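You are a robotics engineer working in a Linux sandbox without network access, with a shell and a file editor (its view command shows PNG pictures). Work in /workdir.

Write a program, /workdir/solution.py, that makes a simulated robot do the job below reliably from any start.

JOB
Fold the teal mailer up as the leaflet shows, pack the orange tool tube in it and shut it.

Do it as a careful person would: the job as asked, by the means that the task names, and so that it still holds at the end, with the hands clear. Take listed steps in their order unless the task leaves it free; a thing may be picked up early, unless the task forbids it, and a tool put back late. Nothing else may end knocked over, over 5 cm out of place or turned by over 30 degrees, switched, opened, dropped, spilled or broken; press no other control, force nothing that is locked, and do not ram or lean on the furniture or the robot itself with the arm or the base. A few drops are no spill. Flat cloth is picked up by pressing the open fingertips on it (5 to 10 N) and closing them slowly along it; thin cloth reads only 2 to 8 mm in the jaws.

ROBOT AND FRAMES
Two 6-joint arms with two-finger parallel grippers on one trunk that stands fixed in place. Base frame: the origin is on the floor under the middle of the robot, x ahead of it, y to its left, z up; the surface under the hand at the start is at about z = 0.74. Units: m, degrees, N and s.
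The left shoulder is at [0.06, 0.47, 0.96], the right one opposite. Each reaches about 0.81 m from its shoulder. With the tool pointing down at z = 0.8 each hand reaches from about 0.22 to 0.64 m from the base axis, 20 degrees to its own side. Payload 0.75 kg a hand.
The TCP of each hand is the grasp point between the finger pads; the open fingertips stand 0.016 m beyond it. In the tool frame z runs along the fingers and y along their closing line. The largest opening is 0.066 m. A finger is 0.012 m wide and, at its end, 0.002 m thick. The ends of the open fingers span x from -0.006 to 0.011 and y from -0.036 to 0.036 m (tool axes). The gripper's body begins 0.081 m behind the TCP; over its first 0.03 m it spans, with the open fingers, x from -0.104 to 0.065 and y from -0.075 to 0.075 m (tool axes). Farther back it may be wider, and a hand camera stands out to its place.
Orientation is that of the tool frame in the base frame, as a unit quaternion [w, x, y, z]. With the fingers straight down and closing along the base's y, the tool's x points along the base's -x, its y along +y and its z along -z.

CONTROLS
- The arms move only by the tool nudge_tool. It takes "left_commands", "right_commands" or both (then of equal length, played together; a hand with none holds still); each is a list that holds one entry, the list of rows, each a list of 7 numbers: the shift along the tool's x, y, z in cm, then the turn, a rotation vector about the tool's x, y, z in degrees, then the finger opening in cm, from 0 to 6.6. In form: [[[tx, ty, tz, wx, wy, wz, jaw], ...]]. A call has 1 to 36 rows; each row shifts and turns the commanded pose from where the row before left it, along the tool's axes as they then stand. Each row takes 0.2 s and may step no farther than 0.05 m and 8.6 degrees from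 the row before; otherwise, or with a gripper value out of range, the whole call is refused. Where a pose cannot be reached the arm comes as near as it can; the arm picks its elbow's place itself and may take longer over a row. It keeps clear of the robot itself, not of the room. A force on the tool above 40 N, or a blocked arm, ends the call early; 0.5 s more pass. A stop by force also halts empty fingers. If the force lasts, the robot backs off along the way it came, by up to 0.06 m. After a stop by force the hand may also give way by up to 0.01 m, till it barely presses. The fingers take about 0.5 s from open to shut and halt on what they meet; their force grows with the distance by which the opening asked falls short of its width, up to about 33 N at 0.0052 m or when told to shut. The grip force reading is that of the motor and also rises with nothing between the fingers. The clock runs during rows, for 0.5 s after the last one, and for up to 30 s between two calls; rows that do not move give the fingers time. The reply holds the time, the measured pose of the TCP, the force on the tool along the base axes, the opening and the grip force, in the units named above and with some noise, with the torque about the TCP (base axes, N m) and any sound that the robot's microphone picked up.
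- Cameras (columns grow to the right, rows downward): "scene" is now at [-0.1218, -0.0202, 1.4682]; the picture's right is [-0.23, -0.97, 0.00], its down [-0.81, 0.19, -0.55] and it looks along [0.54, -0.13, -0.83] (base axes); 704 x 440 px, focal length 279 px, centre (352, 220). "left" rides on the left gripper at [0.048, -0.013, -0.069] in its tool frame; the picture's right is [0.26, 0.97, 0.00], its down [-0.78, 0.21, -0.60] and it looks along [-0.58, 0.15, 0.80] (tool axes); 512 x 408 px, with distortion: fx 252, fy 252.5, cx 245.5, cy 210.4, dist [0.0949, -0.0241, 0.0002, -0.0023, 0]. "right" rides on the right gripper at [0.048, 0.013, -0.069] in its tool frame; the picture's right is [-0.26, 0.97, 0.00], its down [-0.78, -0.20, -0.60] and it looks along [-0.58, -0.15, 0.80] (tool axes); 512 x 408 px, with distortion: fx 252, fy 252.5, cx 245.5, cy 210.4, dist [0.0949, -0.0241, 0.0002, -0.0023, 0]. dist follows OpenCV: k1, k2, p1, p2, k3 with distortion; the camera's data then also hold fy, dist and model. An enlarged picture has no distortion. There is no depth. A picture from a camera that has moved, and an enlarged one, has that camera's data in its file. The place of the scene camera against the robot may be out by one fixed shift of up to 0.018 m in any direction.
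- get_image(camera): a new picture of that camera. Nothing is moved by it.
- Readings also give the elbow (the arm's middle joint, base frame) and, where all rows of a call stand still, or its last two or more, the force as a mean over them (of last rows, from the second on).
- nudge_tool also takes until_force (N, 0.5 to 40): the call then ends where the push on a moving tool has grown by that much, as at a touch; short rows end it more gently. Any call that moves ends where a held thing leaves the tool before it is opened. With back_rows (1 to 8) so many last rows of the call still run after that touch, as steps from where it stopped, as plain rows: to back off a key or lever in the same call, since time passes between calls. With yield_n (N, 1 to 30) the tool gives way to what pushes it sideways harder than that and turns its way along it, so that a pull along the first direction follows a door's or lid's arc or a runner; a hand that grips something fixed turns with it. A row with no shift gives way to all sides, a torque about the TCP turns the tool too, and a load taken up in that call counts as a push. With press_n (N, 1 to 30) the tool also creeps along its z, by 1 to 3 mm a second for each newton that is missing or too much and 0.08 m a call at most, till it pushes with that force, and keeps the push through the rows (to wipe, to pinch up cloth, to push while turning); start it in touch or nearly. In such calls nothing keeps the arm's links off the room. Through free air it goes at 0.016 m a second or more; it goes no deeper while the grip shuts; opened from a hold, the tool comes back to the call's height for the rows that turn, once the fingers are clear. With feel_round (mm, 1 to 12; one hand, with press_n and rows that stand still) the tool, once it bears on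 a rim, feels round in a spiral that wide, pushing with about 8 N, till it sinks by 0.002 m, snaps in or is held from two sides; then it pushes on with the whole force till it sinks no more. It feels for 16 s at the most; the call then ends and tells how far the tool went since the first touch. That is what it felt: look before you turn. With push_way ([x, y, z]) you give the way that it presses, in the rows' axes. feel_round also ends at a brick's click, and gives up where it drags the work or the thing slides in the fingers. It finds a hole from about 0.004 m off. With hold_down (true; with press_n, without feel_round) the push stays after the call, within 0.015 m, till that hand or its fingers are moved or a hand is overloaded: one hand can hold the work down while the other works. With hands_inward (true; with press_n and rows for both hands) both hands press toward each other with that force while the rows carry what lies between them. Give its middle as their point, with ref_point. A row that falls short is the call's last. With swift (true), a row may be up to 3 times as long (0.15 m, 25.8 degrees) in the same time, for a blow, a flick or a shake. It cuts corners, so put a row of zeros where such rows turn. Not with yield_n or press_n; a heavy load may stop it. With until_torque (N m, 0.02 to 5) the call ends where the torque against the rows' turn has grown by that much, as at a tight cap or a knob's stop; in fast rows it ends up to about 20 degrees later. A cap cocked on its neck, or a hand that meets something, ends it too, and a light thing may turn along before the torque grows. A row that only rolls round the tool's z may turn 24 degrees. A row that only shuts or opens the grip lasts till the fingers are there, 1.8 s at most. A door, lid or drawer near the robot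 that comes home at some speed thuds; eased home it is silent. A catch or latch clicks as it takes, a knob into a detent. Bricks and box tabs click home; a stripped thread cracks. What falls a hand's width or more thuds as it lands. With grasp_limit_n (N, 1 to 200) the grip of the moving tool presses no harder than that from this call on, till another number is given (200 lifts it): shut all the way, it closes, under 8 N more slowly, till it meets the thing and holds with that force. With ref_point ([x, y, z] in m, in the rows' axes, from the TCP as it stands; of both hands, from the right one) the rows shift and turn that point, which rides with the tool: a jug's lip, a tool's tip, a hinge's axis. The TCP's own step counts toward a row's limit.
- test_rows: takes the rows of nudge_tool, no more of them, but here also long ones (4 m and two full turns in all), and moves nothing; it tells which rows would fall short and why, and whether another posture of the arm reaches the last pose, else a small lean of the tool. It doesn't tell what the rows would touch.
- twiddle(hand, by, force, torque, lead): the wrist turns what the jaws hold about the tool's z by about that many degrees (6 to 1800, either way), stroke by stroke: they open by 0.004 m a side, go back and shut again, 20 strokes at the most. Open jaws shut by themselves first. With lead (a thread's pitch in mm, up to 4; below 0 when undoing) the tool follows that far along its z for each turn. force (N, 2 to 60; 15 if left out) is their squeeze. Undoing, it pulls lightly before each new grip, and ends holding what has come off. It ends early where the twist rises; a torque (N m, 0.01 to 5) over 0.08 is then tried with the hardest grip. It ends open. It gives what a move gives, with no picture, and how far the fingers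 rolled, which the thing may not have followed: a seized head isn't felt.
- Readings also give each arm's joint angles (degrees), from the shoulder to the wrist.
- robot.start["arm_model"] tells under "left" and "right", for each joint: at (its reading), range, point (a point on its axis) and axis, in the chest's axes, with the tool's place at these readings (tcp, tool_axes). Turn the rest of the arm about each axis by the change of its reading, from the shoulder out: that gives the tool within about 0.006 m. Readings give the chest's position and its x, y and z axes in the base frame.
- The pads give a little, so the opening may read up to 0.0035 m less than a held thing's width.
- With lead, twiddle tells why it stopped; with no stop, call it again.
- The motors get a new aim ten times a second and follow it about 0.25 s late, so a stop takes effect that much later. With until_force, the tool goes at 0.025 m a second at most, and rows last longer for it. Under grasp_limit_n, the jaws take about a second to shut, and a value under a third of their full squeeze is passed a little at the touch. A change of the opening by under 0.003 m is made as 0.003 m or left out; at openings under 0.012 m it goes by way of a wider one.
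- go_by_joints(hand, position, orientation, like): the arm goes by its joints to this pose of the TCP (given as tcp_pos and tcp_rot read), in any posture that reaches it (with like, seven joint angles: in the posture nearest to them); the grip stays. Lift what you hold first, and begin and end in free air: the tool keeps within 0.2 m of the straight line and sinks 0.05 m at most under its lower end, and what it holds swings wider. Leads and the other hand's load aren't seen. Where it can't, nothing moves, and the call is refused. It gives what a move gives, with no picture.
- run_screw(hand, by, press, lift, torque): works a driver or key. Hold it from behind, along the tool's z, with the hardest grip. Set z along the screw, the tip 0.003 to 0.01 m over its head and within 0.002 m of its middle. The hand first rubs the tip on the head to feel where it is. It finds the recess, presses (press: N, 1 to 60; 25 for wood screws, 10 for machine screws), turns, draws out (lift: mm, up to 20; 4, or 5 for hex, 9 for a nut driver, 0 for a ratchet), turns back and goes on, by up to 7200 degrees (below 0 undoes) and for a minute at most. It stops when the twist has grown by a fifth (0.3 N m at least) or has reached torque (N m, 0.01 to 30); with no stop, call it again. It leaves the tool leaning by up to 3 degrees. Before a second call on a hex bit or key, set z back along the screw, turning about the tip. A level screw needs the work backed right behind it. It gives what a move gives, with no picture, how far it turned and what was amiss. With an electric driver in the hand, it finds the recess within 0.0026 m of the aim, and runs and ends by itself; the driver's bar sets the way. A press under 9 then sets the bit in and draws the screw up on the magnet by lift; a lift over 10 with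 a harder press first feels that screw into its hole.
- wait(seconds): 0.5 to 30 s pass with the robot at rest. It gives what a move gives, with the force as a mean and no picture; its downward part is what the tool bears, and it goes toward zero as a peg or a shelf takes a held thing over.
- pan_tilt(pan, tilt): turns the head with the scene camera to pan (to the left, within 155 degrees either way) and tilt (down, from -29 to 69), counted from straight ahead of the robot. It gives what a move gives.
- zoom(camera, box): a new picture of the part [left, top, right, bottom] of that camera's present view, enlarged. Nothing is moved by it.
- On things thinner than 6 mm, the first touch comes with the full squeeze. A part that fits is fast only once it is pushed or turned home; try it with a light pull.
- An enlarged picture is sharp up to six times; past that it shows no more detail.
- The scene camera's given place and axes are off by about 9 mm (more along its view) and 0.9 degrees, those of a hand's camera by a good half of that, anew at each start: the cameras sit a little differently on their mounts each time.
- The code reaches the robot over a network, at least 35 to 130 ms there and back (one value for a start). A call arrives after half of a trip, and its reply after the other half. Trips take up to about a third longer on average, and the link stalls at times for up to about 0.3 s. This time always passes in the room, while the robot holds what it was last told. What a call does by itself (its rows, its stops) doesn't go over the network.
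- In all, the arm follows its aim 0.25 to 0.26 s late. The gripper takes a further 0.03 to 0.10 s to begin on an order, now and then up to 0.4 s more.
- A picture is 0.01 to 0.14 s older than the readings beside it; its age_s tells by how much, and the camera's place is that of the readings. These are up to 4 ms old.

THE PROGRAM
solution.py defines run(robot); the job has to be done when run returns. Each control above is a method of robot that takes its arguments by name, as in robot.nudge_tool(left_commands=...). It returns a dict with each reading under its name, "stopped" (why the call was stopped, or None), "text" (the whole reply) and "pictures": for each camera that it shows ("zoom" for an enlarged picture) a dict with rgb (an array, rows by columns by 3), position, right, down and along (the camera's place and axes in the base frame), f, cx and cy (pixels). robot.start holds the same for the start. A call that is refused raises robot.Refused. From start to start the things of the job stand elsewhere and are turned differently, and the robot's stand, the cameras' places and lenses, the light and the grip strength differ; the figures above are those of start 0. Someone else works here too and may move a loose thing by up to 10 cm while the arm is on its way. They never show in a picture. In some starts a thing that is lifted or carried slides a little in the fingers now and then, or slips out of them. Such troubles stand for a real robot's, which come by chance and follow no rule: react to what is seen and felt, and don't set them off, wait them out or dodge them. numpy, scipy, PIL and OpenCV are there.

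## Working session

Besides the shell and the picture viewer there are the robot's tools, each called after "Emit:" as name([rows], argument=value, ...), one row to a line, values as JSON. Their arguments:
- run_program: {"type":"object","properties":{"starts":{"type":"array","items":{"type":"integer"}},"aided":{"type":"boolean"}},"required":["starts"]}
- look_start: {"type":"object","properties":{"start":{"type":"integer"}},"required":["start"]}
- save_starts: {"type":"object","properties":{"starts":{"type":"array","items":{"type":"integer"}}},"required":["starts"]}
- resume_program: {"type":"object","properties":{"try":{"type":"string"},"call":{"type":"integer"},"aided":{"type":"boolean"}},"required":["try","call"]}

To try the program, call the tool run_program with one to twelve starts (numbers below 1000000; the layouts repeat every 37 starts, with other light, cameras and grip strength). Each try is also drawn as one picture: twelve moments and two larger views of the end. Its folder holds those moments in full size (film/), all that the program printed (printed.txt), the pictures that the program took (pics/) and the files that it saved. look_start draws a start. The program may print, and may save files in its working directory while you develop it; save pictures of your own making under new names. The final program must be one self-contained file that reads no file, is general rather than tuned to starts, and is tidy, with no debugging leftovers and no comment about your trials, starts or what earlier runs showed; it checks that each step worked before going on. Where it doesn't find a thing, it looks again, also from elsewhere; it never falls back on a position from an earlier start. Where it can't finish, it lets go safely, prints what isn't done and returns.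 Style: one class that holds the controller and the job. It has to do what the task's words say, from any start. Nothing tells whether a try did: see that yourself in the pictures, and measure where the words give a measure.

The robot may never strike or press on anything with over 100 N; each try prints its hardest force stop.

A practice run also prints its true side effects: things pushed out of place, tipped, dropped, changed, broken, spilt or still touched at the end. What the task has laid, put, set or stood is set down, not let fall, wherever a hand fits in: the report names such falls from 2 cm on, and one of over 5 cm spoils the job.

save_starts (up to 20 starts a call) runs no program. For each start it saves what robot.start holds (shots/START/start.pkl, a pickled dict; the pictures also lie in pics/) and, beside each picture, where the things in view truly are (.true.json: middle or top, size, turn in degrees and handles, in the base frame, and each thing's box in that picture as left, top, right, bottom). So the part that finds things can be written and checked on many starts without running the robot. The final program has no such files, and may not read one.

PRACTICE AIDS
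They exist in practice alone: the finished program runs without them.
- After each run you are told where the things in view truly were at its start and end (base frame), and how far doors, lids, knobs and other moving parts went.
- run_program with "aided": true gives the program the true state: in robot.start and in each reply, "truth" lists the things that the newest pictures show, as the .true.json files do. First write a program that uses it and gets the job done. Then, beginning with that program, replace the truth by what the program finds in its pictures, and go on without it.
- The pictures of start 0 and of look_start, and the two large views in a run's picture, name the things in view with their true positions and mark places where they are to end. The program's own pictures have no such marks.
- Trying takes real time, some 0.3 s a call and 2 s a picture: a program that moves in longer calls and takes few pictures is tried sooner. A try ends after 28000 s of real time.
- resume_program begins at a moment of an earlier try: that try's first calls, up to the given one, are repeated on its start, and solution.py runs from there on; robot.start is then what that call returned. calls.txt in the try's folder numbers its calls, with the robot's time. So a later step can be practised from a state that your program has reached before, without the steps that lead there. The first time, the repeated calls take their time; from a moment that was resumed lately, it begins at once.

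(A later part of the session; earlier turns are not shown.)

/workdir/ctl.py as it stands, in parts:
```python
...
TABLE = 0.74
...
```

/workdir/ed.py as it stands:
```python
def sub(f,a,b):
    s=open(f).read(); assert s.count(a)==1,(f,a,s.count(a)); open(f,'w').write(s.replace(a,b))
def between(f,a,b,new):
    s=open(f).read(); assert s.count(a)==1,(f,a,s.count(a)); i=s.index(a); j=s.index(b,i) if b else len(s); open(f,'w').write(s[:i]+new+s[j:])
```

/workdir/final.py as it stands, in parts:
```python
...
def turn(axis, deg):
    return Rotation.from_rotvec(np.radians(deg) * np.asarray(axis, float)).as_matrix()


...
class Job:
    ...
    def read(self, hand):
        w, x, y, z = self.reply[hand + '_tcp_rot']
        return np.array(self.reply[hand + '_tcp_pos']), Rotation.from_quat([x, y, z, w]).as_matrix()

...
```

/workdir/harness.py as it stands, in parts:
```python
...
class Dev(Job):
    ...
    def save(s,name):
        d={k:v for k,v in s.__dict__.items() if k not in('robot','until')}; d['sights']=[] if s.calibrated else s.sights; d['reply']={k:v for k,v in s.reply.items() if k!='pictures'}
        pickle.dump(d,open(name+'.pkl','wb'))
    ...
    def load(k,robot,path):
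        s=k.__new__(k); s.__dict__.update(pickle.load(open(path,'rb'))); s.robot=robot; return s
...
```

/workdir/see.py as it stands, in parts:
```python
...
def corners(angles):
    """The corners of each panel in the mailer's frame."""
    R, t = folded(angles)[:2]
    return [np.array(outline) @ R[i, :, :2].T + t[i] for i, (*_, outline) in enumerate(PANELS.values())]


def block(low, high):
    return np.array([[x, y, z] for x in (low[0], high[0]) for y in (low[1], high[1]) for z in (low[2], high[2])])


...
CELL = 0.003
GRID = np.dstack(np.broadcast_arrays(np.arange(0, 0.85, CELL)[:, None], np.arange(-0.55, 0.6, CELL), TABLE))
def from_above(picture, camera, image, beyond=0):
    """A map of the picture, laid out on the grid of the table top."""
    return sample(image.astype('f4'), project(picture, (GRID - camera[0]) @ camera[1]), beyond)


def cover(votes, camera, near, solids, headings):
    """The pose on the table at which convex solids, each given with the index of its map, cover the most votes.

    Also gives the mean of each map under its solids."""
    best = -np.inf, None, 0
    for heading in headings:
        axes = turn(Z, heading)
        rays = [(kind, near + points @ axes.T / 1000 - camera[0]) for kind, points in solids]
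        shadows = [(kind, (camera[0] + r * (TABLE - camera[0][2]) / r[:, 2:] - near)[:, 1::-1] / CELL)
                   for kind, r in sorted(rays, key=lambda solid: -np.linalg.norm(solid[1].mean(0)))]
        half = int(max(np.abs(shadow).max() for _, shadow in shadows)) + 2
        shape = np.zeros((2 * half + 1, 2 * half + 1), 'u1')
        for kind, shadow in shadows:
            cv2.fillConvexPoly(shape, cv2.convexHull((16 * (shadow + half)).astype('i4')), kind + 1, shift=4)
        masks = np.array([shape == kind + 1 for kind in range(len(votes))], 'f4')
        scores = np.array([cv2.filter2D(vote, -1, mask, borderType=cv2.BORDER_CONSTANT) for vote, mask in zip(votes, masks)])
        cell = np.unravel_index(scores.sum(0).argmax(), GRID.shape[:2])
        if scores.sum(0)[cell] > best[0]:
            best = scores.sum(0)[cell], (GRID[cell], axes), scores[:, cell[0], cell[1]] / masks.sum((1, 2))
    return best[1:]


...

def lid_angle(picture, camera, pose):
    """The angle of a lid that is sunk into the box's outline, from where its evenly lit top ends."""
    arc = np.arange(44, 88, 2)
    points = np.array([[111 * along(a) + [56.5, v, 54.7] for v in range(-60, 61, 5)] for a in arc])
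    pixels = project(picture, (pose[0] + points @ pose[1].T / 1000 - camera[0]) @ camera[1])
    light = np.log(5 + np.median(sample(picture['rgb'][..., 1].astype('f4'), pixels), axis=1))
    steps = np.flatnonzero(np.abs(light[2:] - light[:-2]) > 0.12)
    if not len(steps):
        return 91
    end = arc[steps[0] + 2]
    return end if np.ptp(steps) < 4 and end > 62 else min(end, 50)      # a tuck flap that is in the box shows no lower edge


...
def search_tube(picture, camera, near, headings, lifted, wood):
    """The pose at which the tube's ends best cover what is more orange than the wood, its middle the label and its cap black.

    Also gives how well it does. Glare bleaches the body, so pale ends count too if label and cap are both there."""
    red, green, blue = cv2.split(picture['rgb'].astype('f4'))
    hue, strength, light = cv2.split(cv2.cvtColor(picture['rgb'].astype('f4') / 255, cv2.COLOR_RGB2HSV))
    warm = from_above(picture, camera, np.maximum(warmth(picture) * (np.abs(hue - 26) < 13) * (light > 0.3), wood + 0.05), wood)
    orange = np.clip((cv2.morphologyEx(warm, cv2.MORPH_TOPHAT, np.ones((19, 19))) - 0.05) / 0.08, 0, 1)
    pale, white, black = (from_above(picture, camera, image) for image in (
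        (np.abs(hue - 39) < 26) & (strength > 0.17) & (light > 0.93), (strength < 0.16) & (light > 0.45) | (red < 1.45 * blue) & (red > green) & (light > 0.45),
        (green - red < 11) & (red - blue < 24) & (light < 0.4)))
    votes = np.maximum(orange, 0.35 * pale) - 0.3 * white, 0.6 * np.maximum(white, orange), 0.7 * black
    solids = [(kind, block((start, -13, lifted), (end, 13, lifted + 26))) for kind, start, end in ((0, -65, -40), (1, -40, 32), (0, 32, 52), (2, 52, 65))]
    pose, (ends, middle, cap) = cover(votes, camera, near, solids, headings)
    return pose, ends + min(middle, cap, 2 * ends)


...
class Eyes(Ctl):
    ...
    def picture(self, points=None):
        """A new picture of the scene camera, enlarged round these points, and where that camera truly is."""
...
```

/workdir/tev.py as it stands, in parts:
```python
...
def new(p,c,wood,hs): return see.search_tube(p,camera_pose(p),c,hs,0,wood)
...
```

```bash
cd /workdir && python3 pv.py 2 1 086_start45:661,667 ; grep -n "tube\|STEP\|drop" runs/086_start45/log.txt | head -50; (OMP_NUM_THREADS=1 python3 tev.py new)
```

```text
1:#593 0s tube 486.0 416.0 18.0 101.6 true 483 407 18 z13 t0
2:#593 0s STEP pack the tube 
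3:#596 930s tube 486.0 416.0 18.0 111.2 true 483 407 18 z13 t0
5:#607 949s dropped  | bw=89 fw=90 lfe=90 li=86 lt=93 lw=98 rfe=90 ri=86 ro=90 rt=93 rw=98 | M[-5 -1  0] 0 t0
6:#608 949s tube 336.0 185.0 -75.2 59.4 true 385 205 -75 z13 t0
10:#613 956s tube 387.0 227.0 106.0 44.4 true 385 205 -75 z13 t0
11:#614 956s tube 390.0 209.0 -74.0 96.9 true 385 205 -75 z13 t0
12:#615 956s tube 387.0 221.0 106.0 82.6 true 385 205 -75 z13 t0
13:#615 956s STEP put the tube aside 
14:#618 964s tube 387.0 221.0 106.0 89.3 true 385 205 -75 z13 t0
17:#630 981s tube 501.0 407.0 -46.0 119.6 true 496 398 -45 z13 t0
18:#630 981s STEP pack the tube 
19:#633 987s tube 501.0 407.0 -44.0 110.4 true 496 398 -45 z13 t0
21:#644 1004s dropped  | bw=90 fw=90 lbe=90 lfe=90 li=86 lo=90 lt=93 lw=98 ri=86 rt=93 rw=98 | M[  3 -39   0] 4 t0
22:#645 1004s tube 345.0 137.0 -61.5 62.2 true 364 134 -66 z40 t81
27:#652 1012s tube 345.0 149.0 72.0 10.8 true 364 134 -66 z40 t81
28:#653 1012s tube 399.0 149.0 -60.0 75.9 true 364 134 -66 z40 t81
29:#654 1012s tube 399.0 149.0 -60.0 76.0 true 364 134 -66 z40 t81
30:#654 1012s STEP put the tube aside 
31:#657 1020s tube 399.0 149.0 -60.0 77.1 true 364 134 -66 z40 t81
34:#664 1031s tube 411.0 155.0 -66.0 74.4 true 389 145 -64 z13 t90
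35:#664 1031s STEP put the tube aside 
36:#667 1036s tube 411.0 155.0 -66.0 80.1 true 389 145 -64 z13 t90
39:#674 1046s tube 438.0 158.0 -60.0 75.6 true 417 148 -58 z13 t90
40:#674 1046s STEP put the tube aside 
41:#677 1050s tube 435.0 155.0 -68.0 80.1 true 417 148 -58 z13 t90
44:#684 1061s tube 468.0 164.0 -66.0 72.0 true 446 154 -58 z13 t90
45:#684 1061s STEP put the tube aside 
46:#687 1066s tube 465.0 164.0 -66.0 79.4 true 446 154 -58 z13 t90
49:#694 1076s tube 498.0 173.0 -54.0 71.5 true 475 161 -58 z13 t90
50:#694 1076s STEP put the tube aside 
51:#697 1081s tube 498.0 173.0 -54.0 78.1 true 475 161 -58 z13 t90
54:#704 1091s tube 525.0 182.0 -56.0 70.2 true 500 171 -58 z13 t90
55:#704 1091s STEP put the tube aside 
first 1 med 1.12 063/13:021=0.63 078/50:021=0.64 060/6:021=0.75 069/43:021=0.85 | >7mm:0 >15mm:0 flip:0 of 44
first 0.55 med 1.16 063/13:021=0.62 078/50:021=0.63 060/6:021=0.76 069/43:021=0.85 | >7mm:0 >15mm:0 flip:0 of 44
first 1.5 med 0.85 060/2:021=0.37 063/13:021=0.53 078/50:021=0.55 060/6:021=0.57 | >7mm:1 >15mm:1 flip:1 of 44
first 2.1 med 0.74 082/29:025=0.15 082/26:022=0.25 082/27:022=0.42 065/10:021=0.44 | >7mm:7 >15mm:7 flip:7 of 44
park 1 med 1.11 082/29:357=-0.28 082/29:368=-0.28 082/29:347=-0.26 082/29:359=-0.26 | >7mm:9 >15mm:9 flip:9 of 54
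park 0.55 med 1.04 082/29:296=-0.27 082/29:359=-0.22 082/29:368=-0.21 082/29:357=-0.21 | >7mm:9 >15mm:9 flip:9 of 54
park 1.5 med 0.89 082/29:357=-0.47 082/29:368=-0.42 082/29:296=-0.41 082/29:347=-0.38 | >7mm:11 >15mm:11 flip:11 of 54
park 2.1 med 0.71 082/29:357=-0.62 082/29:368=-0.37 082/29:270=-0.32 082/29:347=-0.30 | >7mm:11 >15mm:11 flip:11 of 54
box 1 med 0.96 081/21:547=0.87 081/20:546=0.89 081/23:628=0.90 082/24:574=0.92 | >7mm:2 >15mm:2 flip:2 of 11
box 0.55 med 0.80 081/21:547=0.76 082/26:550=0.76 081/23:628=0.79 082/31:547=0.80 | >7mm:2 >15mm:2 flip:2 of 11
box 1.5 med 0.87 082/25:543=0.75 081/23:628=0.77 082/31:547=0.82 082/26:550=0.83 | >7mm:2 >15mm:2 flip:2 of 11
box 2.1 med 0.80 082/25:543=0.52 082/31:547=0.60 082/27:551=0.66 081/23:628=0.75 | >7mm:2 >15mm:2 flip:2 of 11
held 1 med 0.57 067/10:678=-0.01 065/0:635=0.57 060/1:647=0.81 | >7mm:2 >15mm:2 flip:2 of 3
held 0.55 med 0.42 067/10:678=-0.01 065/0:635=0.42 060/1:647=0.71 | >7mm:2 >15mm:2 flip:2 of 3
held 1.5 med 0.58 067/10:678=-0.02 065/0:635=0.58 060/1:647=0.86 | >7mm:2 >15mm:2 flip:2 of 3
held 2.1 med 0.52 067/10:678=0.48 065/0:635=0.52 060/1:647=0.79 | >7mm:2 >15mm:1 flip:1 of 3
neg 1 med -0.04 082/29:374=0.23 082/29:353=0.22 069/43:178=0.18 069/46:171=0.05 
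neg 0.55 med -0.08 060/6:567=0.19 082/29:374=0.08 066/11:282=0.00 067/14:569=0.00 
neg 1.5 med -0.02 082/27:167=0.71 069/43:178=0.44 063/4:183=0.34 082/26:151=0.22 
neg 2.1 med -0.01 063/7:128=0.61 078/39:214=0.48 066/8:130=0.41 069/43:178=0.34 
```

View /workdir/m.png

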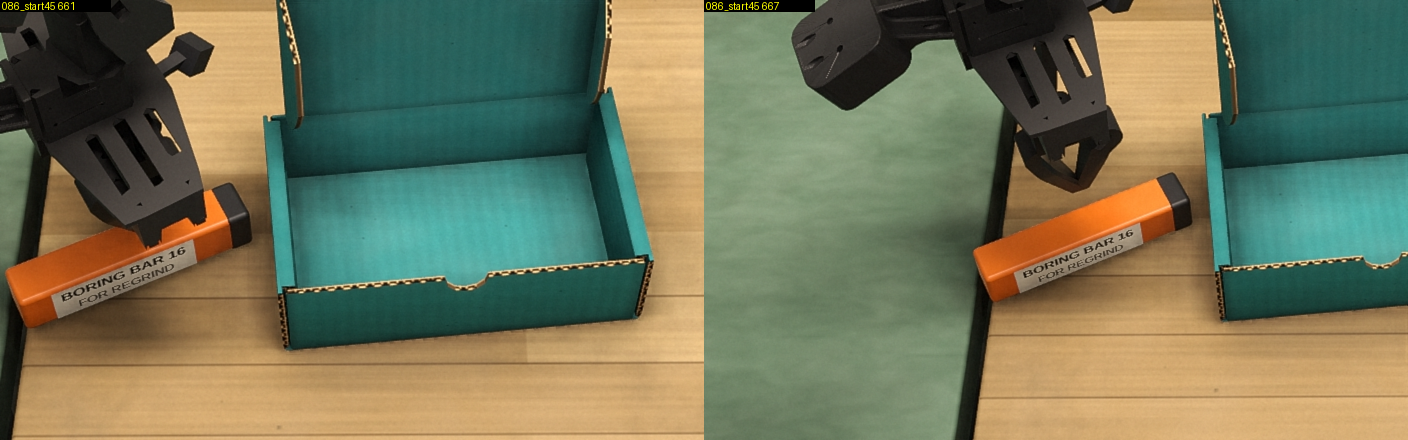

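```bash
cd /workdir && sed -n '/^def search_tube/,/^def doubts/p' see_v11.py; cat pv.py; cat > t80.py <<'E'
from tev import *
from PIL import Image
D=pickle.load(open('tds2.pkl','rb'))
fs=[d[1] for d in D if '082_start29' in d[1] and d[0]=='park'][:3]+['runs/086_start45/pics/667_zoom.png']
M=Image.new('RGB',(1408,880))
for i,f in enumerate(fs): M.paste(Image.open(f),(704*(i%2),440*(i//2)))
M.save('m.png'); print(fs)
E
python3 t80.py
```

```text
def search_tube(picture, camera, near, headings, lifted, wood):
    """The pose at which the tube's body best covers what is more orange than the wood, its label white and its cap black.

    Also gives how well it does. Glare bleaches the body, so a pale one counts too if label and cap are both there."""
    hue, strength, light = cv2.split(cv2.cvtColor(picture['rgb'].astype('f4') / 255, cv2.COLOR_RGB2HSV))
    warm = from_above(picture, camera, np.maximum(warmth(picture) * (np.abs(hue - 26) < 13) * (light > 0.3), wood + 0.05), wood)
    orange = np.clip((cv2.morphologyEx(warm, cv2.MORPH_TOPHAT, np.ones((19, 19))) - 0.05) / 0.08, 0, 1)
    pale, white, black = (from_above(picture, camera, image) for image in (
        (np.abs(hue - 39) < 26) & (strength > 0.17) & (light > 0.93), (strength < 0.14) & (light > 0.5),
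        (strength * light < 0.045) & (light < 0.4)))
    votes = np.maximum(orange, 0.3 * pale) - 0.2 * white, 0.45 * np.maximum(white, 0.55 * orange), 0.7 * black
    solids = block((-65, -13, 0), (52, 13, 26)), block((-40, -12, 26), (32, 12, 27)), block((52, -13, 0), (65, 13, 27))
    pose, (body, label, cap) = cover(votes, camera, near, [(kind, solid + lifted * Z) for kind, solid in enumerate(solids)], headings)
    return pose, body + min(label, cap, 2 * body)


def doubts(pose, angle=1e-3, loose=(), wide=15):
"""pv.py COLS SCALE run:call,call,... -> m.png (pictures by call number; last picture at or before that call)"""
import sys,glob,os
from PIL import Image,ImageDraw
def files(run):
    d=glob.glob(f'/workdir/runs/{run}*')[0]; C=[l.split() for l in open(d+'/calls.txt')]
    N=[int(c[0]) for c in C if c[3] in('zoom','get_image')]
    F=sorted(f for f in glob.glob(d+'/pics/*.png') if not os.path.basename(f).startswith('000'))
    if len(F)>len(N):
        Z=[f for f in F if 'zoom' in f]; NZ=[int(c[0]) for c in C if c[3]=='zoom']; return dict(zip(NZ[-len(Z):],Z))
    return dict(zip(N[-len(F):],F))
def path(run,n): F=files(run); return F[max(k for k in F if k<=n)]
if __name__=='__main__':
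    cols,sc=int(sys.argv[1]),float(sys.argv[2]); L=[]
    for a in sys.argv[3:]:
        run,ns=a.split(':')
        for n in ns.split(','):
            i=Image.open(path(run,int(n))).convert('RGB'); i=i.resize((int(704*sc),int(440*sc)),Image.LANCZOS); d=ImageDraw.Draw(i); d.rectangle([0,0,110,11],fill=(0,0,0)); d.text((2,0),f'{run} {n}',fill=(255,255,0)); L.append(i)
    w,h=L[0].size; W=Image.new('RGB',(w*cols,h*-(-len(L)//cols)))
    for k,i in enumerate(L): W.paste(i,(k%cols*w,k//cols*h))
    W.save('/workdir/m.png')
['runs/082_start29/pics/066_zoom.png', 'runs/082_start29/pics/193_zoom.png', 'runs/082_start29/pics/296_zoom.png', 'runs/086_start45/pics/667_zoom.png']
```

View /workdir/m.png

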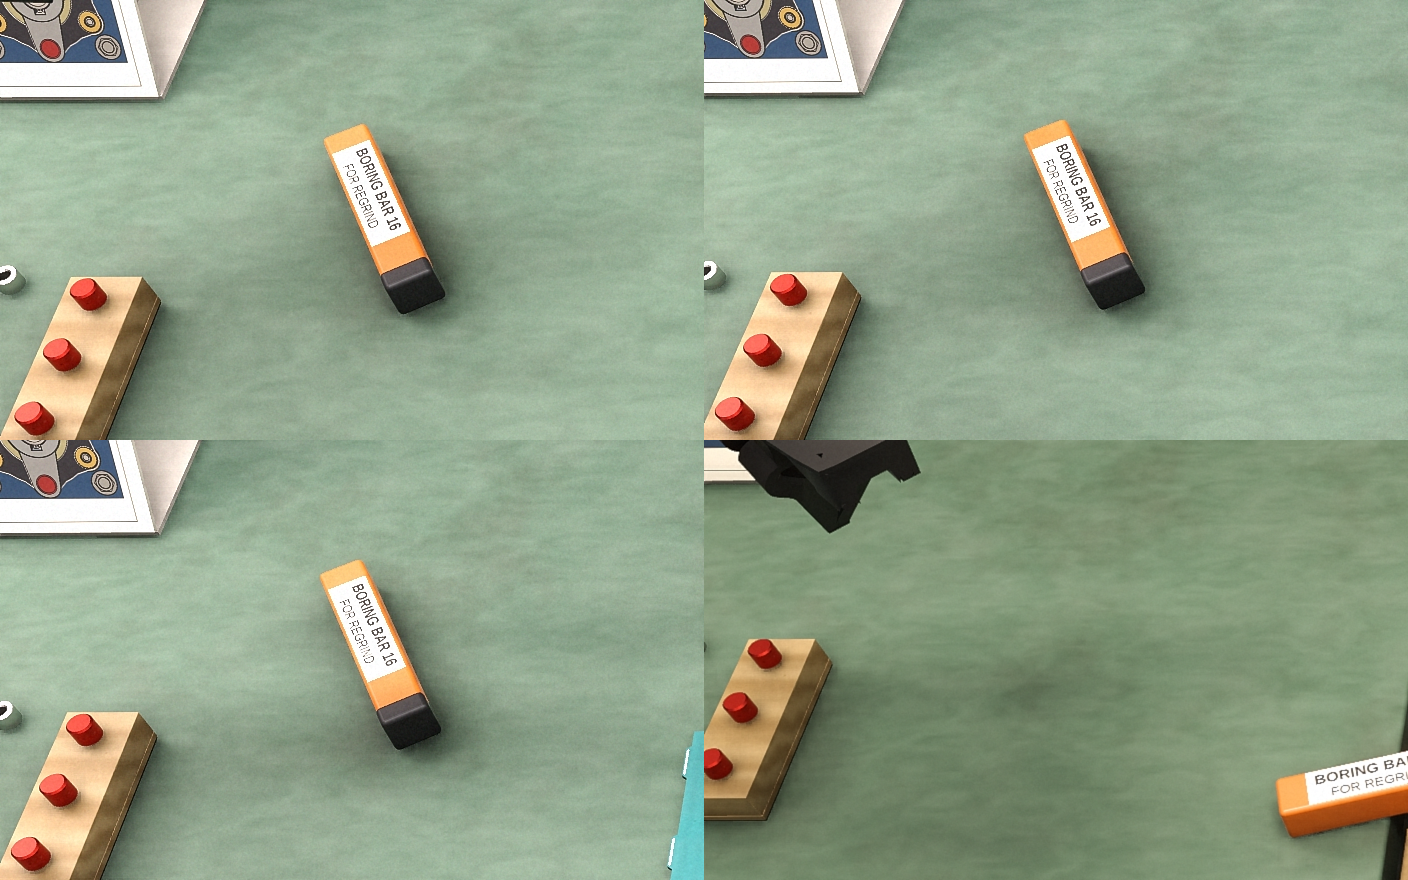

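```bash
cd /workdir && python3 - <<'E'
from ed import *
s=open('see.py').read()
a=s.index("    pale, white, black = (from_above"); b=s.index("    pose, (ends, middle, cap)")
s=s[:a]+'''    pale, white, black = (from_above(picture, camera, image) for image in (
        (np.abs(hue - 39) < 26) & (strength > 0.17) & (light > 0.93),
        (red < 1.45 * blue) & (red > 0.93 * green) & (light > 0.45),
        (green - red < 11) & (red - blue < 24) & (light < 0.4)))
    votes = np.maximum(orange, 0.35 * pale) - 0.3 * white, 0.6 * np.maximum(white, orange), 0.7 * black
    solids = [(kind, block((start, -13, lifted), (end, 13, lifted + 26)))
              for kind, start, end in ((0, -65, -40), (1, -40, 32), (0, 32, 52), (2, 52, 65))]
'''+s[b:]
open('see.py','w').write(s)
E
export OMP_NUM_THREADS=1; python3 ttr.py see | grep -v low; python3 tev.py new; python3 tvw.py
```

```text
bench 1 32 flips ['dir/runs/086_start45/667_zoom.png'] 1 rms [4.  4.5 0.8] max [8. 7. 2.] score min/med 0.32 1.2
bench 1.5 32 flips ['dir/runs/086_start45/667_zoom.png'] 1 rms [4.  4.5 0.9] max [8. 7. 2.] score min/med 0.17 1.05
park 1 20 flips [] 0 rms [6.5 6.7 0.8] max [13. 14.  2.] score min/med 1.12 1.19
park 1.5 20 flips [] 0 rms [6.2 6.8 1. ] max [13. 14.  3.] score min/med 0.78 1.04
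box 1 10 flips [] 0 rms [2.9 4.4 2.9] max [5. 9. 5.] score min/med 0.91 0.98
box 1.5 10 flips [] 0 rms [3.1 3.9 1.8] max [5. 6. 3.] score min/med 0.84 0.92
side 1 9 flips [] 0 rms [0.9 6.7 1.2] max [2. 9. 2.] score min/med 1.19 1.27
side 1.5 9 flips [] 0 rms [0.9 6.7 0.9] max [2. 9. 2.] score min/med 0.68 0.72
first 1 med 1.12 063/13:021=0.63 078/50:021=0.64 060/6:021=0.75 069/43:021=0.85 | >7mm:0 >15mm:0 flip:0 of 44
first 0.55 med 1.16 063/13:021=0.62 078/50:021=0.63 060/6:021=0.76 069/43:021=0.85 | >7mm:0 >15mm:0 flip:0 of 44
first 1.5 med 0.84 082/27:022=0.18 082/31:022=0.20 060/2:021=0.36 063/13:021=0.53 | >7mm:5 >15mm:5 flip:5 of 44
first 2.1 med 0.65 082/29:025=0.15 082/28:022=0.15 078/39:021=0.16 063/7:024=0.21 | >7mm:20 >15mm:20 flip:20 of 44
park 1 med 1.11 082/29:368=0.59 082/29:347=0.66 082/29:349=0.67 082/29:357=0.67 | >7mm:0 >15mm:0 flip:0 of 54
park 0.55 med 1.04 082/29:368=0.41 082/29:357=0.47 082/29:347=0.51 082/29:296=0.68 | >7mm:2 >15mm:2 flip:2 of 54
park 1.5 med 0.89 082/29:347=0.03 082/29:296=0.04 082/29:349=0.09 082/29:359=0.09 | >7mm:6 >15mm:5 flip:5 of 54
park 2.1 med 0.71 082/29:357=-0.08 082/29:347=-0.04 082/29:368=-0.04 082/29:270=-0.04 | >7mm:11 >15mm:11 flip:11 of 54
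box 1 med 0.96 081/21:547=0.86 081/20:546=0.89 081/23:628=0.90 082/24:574=0.92 | >7mm:2 >15mm:2 flip:2 of 11
box 0.55 med 0.80 081/21:547=0.76 082/26:550=0.76 081/23:628=0.79 082/31:547=0.80 | >7mm:2 >15mm:2 flip:2 of 11
box 1.5 med 0.87 082/25:543=0.72 081/23:628=0.77 082/31:547=0.82 082/26:550=0.83 | >7mm:2 >15mm:2 flip:2 of 11
box 2.1 med 0.80 082/25:543=0.47 082/31:547=0.51 082/27:551=0.58 081/23:628=0.75 | >7mm:2 >15mm:2 flip:2 of 11
held 1 med 0.57 067/10:678=-0.01 065/0:635=0.57 060/1:647=0.81 | >7mm:2 >15mm:2 flip:2 of 3
held 0.55 med 0.42 067/10:678=-0.01 065/0:635=0.42 060/1:647=0.71 | >7mm:2 >15mm:2 flip:2 of 3
held 1.5 med 0.58 067/10:678=-0.02 065/0:635=0.58 060/1:647=0.86 | >7mm:2 >15mm:2 flip:2 of 3
held 2.1 med 0.52 067/10:678=0.44 065/0:635=0.52 060/1:647=0.78 | >7mm:2 >15mm:1 flip:1 of 3
neg 1 med -0.03 082/29:362=0.51 082/29:374=0.23 082/29:353=0.22 082/29:352=0.21 
neg 0.55 med -0.01 082/29:362=0.45 082/29:373=0.31 060/6:567=0.19 082/29:351=0.10 
neg 1.5 med -0.01 082/27:167=0.71 069/43:178=0.52 063/4:183=0.33 082/29:374=0.28 
neg 2.1 med 0.04 065/10:430=0.59 066/8:130=0.51 078/39:214=0.49 082/29:358=0.33 
```

View /workdir/m.png

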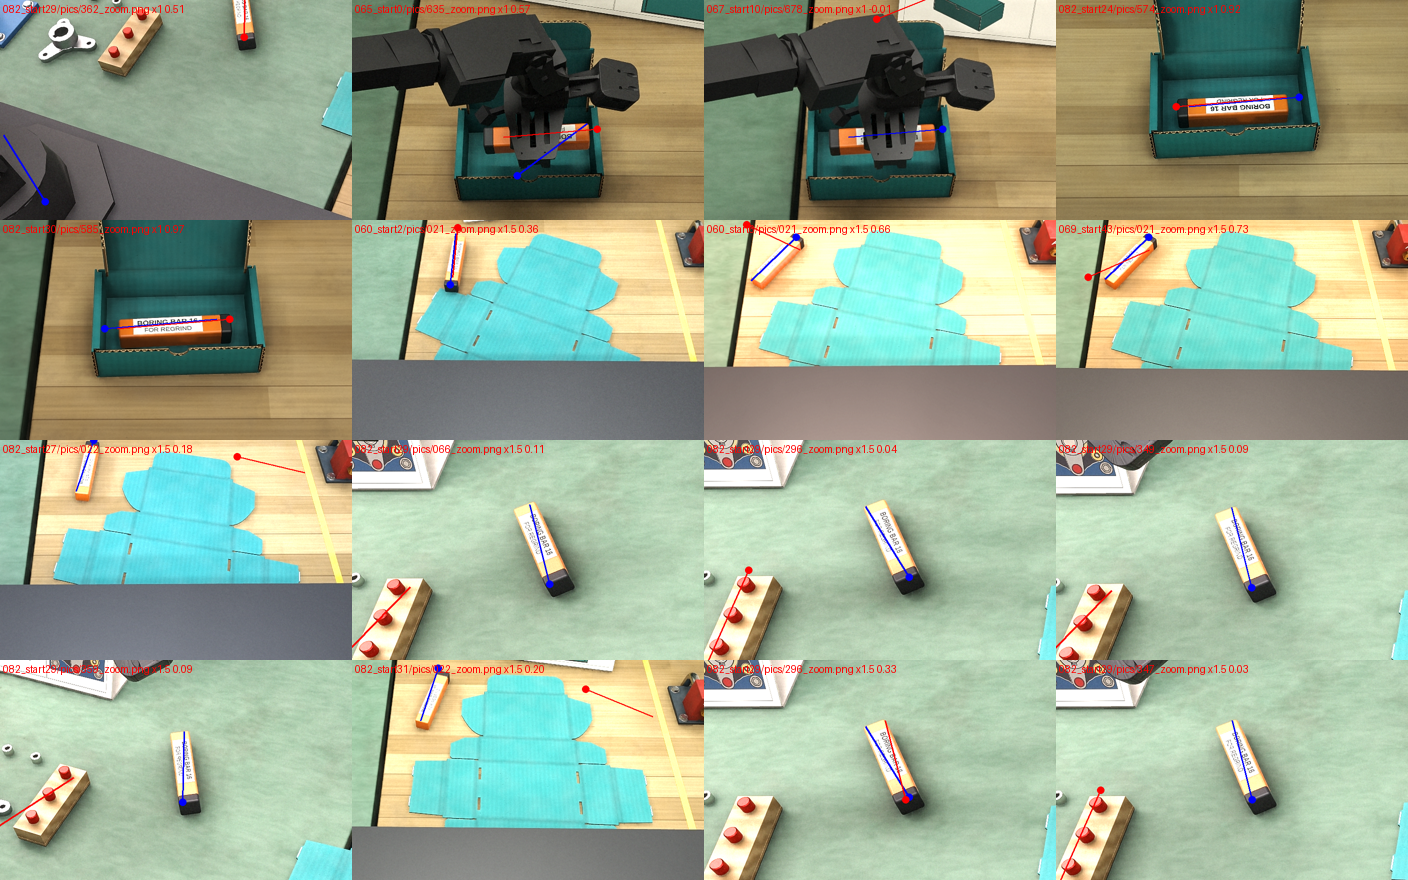

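```bash
cd /workdir && cp see.py see_v12.py && python3 - <<'E'
s=open('see.py').read()
a=s.index("def cover("); b=s.index("def lid_angle")
s=s[:a]+'''def cover(votes, camera, near, solids, headings, rate):
    """The best pose on the table for convex solids, each given with the index of its map of votes, and its rating.

    A pose is rated from the mean of each map under its solids."""
    best = None, -np.inf
    for heading in headings:
        axes = turn(Z, heading)
        rays = [(kind, near + points @ axes.T / 1000 - camera[0]) for kind, points in solids]
        shadows = [(kind, (camera[0] + r * (TABLE - camera[0][2]) / r[:, 2:] - near)[:, 1::-1] / CELL)
                   for kind, r in sorted(rays, key=lambda solid: -np.linalg.norm(solid[1].mean(0)))]
        half = int(max(np.abs(shadow).max() for _, shadow in shadows)) + 2
        shape = np.zeros((2 * half + 1, 2 * half + 1), 'u1')
        for kind, shadow in shadows:
            cv2.fillConvexPoly(shape, cv2.convexHull((16 * (shadow + half)).astype('i4')), kind + 1, shift=4)
        masks = [(shape == kind + 1).astype('f4') for kind in range(len(votes))]
        rating = rate(*(cv2.filter2D(vote, -1, mask / mask.sum(), borderType=cv2.BORDER_CONSTANT) for vote, mask in zip(votes, masks)))
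        if rating.max() > best[1]:
            best = (GRID.reshape(-1, 3)[rating.argmax()], axes), rating.max()
    return best


def search(picture, camera, near, angles, headings):
    """The pose at which the mailer's outline best covers what is teal, and how well it does."""
    vote = from_above(picture, camera, 2 * picture['teal'] - 1 + picture['grey'])
    for _ in range(1 + (max(angles.values()) > 30)):      # what stands up looks different from place to place
        pose, score = cover([vote], camera, near, [(0, points) for points in corners(angles)], headings, np.array)
        near = pose[0]
    return pose, score


'''+s[b:]
a=s.index("    votes = np.maximum(orange"); b=s.index("def doubts")
s=s[:a]+'''    votes = np.maximum(orange, 0.35 * pale) - 0.3 * white, np.maximum(white, orange), black
    solids = [(kind, block((start, -13, lifted), (end, 13, lifted + 26)))
              for kind, start, end in ((0, -65, -40), (1, -40, 32), (0, 32, 52), (2, 52, 65))]
    return cover(votes, camera, near, solids, headings, lambda ends, middle, cap: np.cbrt(np.maximum(ends, 0) * middle * (cap + 0.02)))


'''+s[b:]
open('see.py','w').write(s)
E
export OMP_NUM_THREADS=1; python3 ttr.py see | grep -v low; python3 tev.py new; sed -i 's/\[2\]>.33/[2]>.45/; s/\[2\]<.3\]/[2]<.5]/' tvw.py; python3 tvw.py
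```

```text
bench 1 32 flips [] 0 rms [ 5.9  6.3 14. ] max [23. 21. 79.] score min/med 0.39 0.76
bench 1.5 32 flips [] 0 rms [ 7.3  5.8 11.2] max [34. 17. 63.] score min/med 0.37 0.71
park 1 20 flips [] 0 rms [6.2 7.  1.7] max [13. 14.  5.] score min/med 0.74 0.76
park 1.5 20 flips [] 0 rms [6.3 6.5 1.7] max [13. 14.  4.] score min/med 0.56 0.72
box 1 10 flips [] 0 rms [2.9 4.6 2.4] max [ 5. 12.  5.] score min/med 0.63 0.67
box 1.5 10 flips [] 0 rms [3.1 3.6 1.8] max [5. 6. 3.] score min/med 0.59 0.64
side 1 9 flips [] 0 rms [0.9 6.7 1.3] max [2. 9. 2.] score min/med 0.73 0.76
side 1.5 9 flips [] 0 rms [1.1 6.5 1.2] max [2. 8. 2.] score min/med 0.46 0.49
first 1 med 0.74 078/50:021=0.27 063/13:021=0.27 060/6:021=0.55 079/45:021=0.56 | >7mm:3 >15mm:1 flip:3 of 44
first 0.55 med 0.75 063/13:021=0.32 078/50:021=0.32 060/6:021=0.58 079/45:021=0.60 | >7mm:2 >15mm:0 flip:2 of 44
first 1.5 med 0.62 063/13:021=0.27 078/50:021=0.31 079/45:021=0.49 065/10:021=0.51 | >7mm:4 >15mm:4 flip:4 of 44
first 2.1 med 0.54 078/50:021=0.23 063/13:021=0.27 082/29:025=0.38 065/10:021=0.38 | >7mm:18 >15mm:17 flip:15 of 44
park 1 med 0.71 082/29:357=0.50 082/29:368=0.51 082/29:347=0.52 082/29:359=0.57 | >7mm:0 >15mm:0 flip:0 of 54
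park 0.55 med 0.71 082/29:368=0.45 082/29:357=0.47 082/29:347=0.48 082/29:359=0.57 | >7mm:3 >15mm:1 flip:3 of 54
park 1.5 med 0.63 082/29:357=0.25 082/29:359=0.27 082/29:349=0.29 082/29:347=0.29 | >7mm:2 >15mm:0 flip:0 of 54
park 2.1 med 0.53 082/29:357=0.08 082/29:270=0.09 082/29:368=0.09 082/29:296=0.09 | >7mm:12 >15mm:11 flip:1 of 54
box 1 med 0.64 081/23:628=0.62 082/26:550=0.62 082/24:574=0.63 081/20:546=0.63 | >7mm:2 >15mm:2 flip:2 of 11
box 0.55 med 0.59 081/23:628=0.56 082/31:547=0.57 082/26:550=0.57 081/22:587=0.57 | >7mm:2 >15mm:2 flip:2 of 11
box 1.5 med 0.61 081/23:628=0.55 082/25:543=0.55 082/26:550=0.58 082/31:547=0.58 | >7mm:2 >15mm:1 flip:2 of 11
box 2.1 med 0.58 082/25:543=0.41 082/31:547=0.43 082/27:551=0.47 081/23:628=0.56 | >7mm:2 >15mm:1 flip:2 of 11
held 1 med 0.45 065/0:635=0.44 067/10:678=0.45 060/1:647=0.58 | >7mm:2 >15mm:2 flip:2 of 3
held 0.55 med 0.45 065/0:635=0.41 067/10:678=0.45 060/1:647=0.55 | >7mm:2 >15mm:2 flip:2 of 3
held 1.5 med 0.45 065/0:635=0.44 067/10:678=0.45 060/1:647=0.59 | >7mm:2 >15mm:2 flip:2 of 3
held 2.1 med 0.45 067/10:678=0.43 065/0:635=0.45 060/1:647=0.56 | >7mm:2 >15mm:2 flip:2 of 3
neg 1 med 0.11 060/6:567=0.51 082/29:362=0.46 082/29:373=0.37 082/29:358=0.28 
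neg 0.55 med 0.05 082/29:362=0.45 082/29:373=0.35 082/29:358=0.28 060/6:567=0.22 
neg 1.5 med 0.20 082/27:167=0.51 082/29:278=0.51 060/6:567=0.50 069/43:178=0.48 
neg 2.1 med 0.32 060/6:567=0.60 065/10:430=0.56 082/25:377=0.55 066/8:130=0.53 
```

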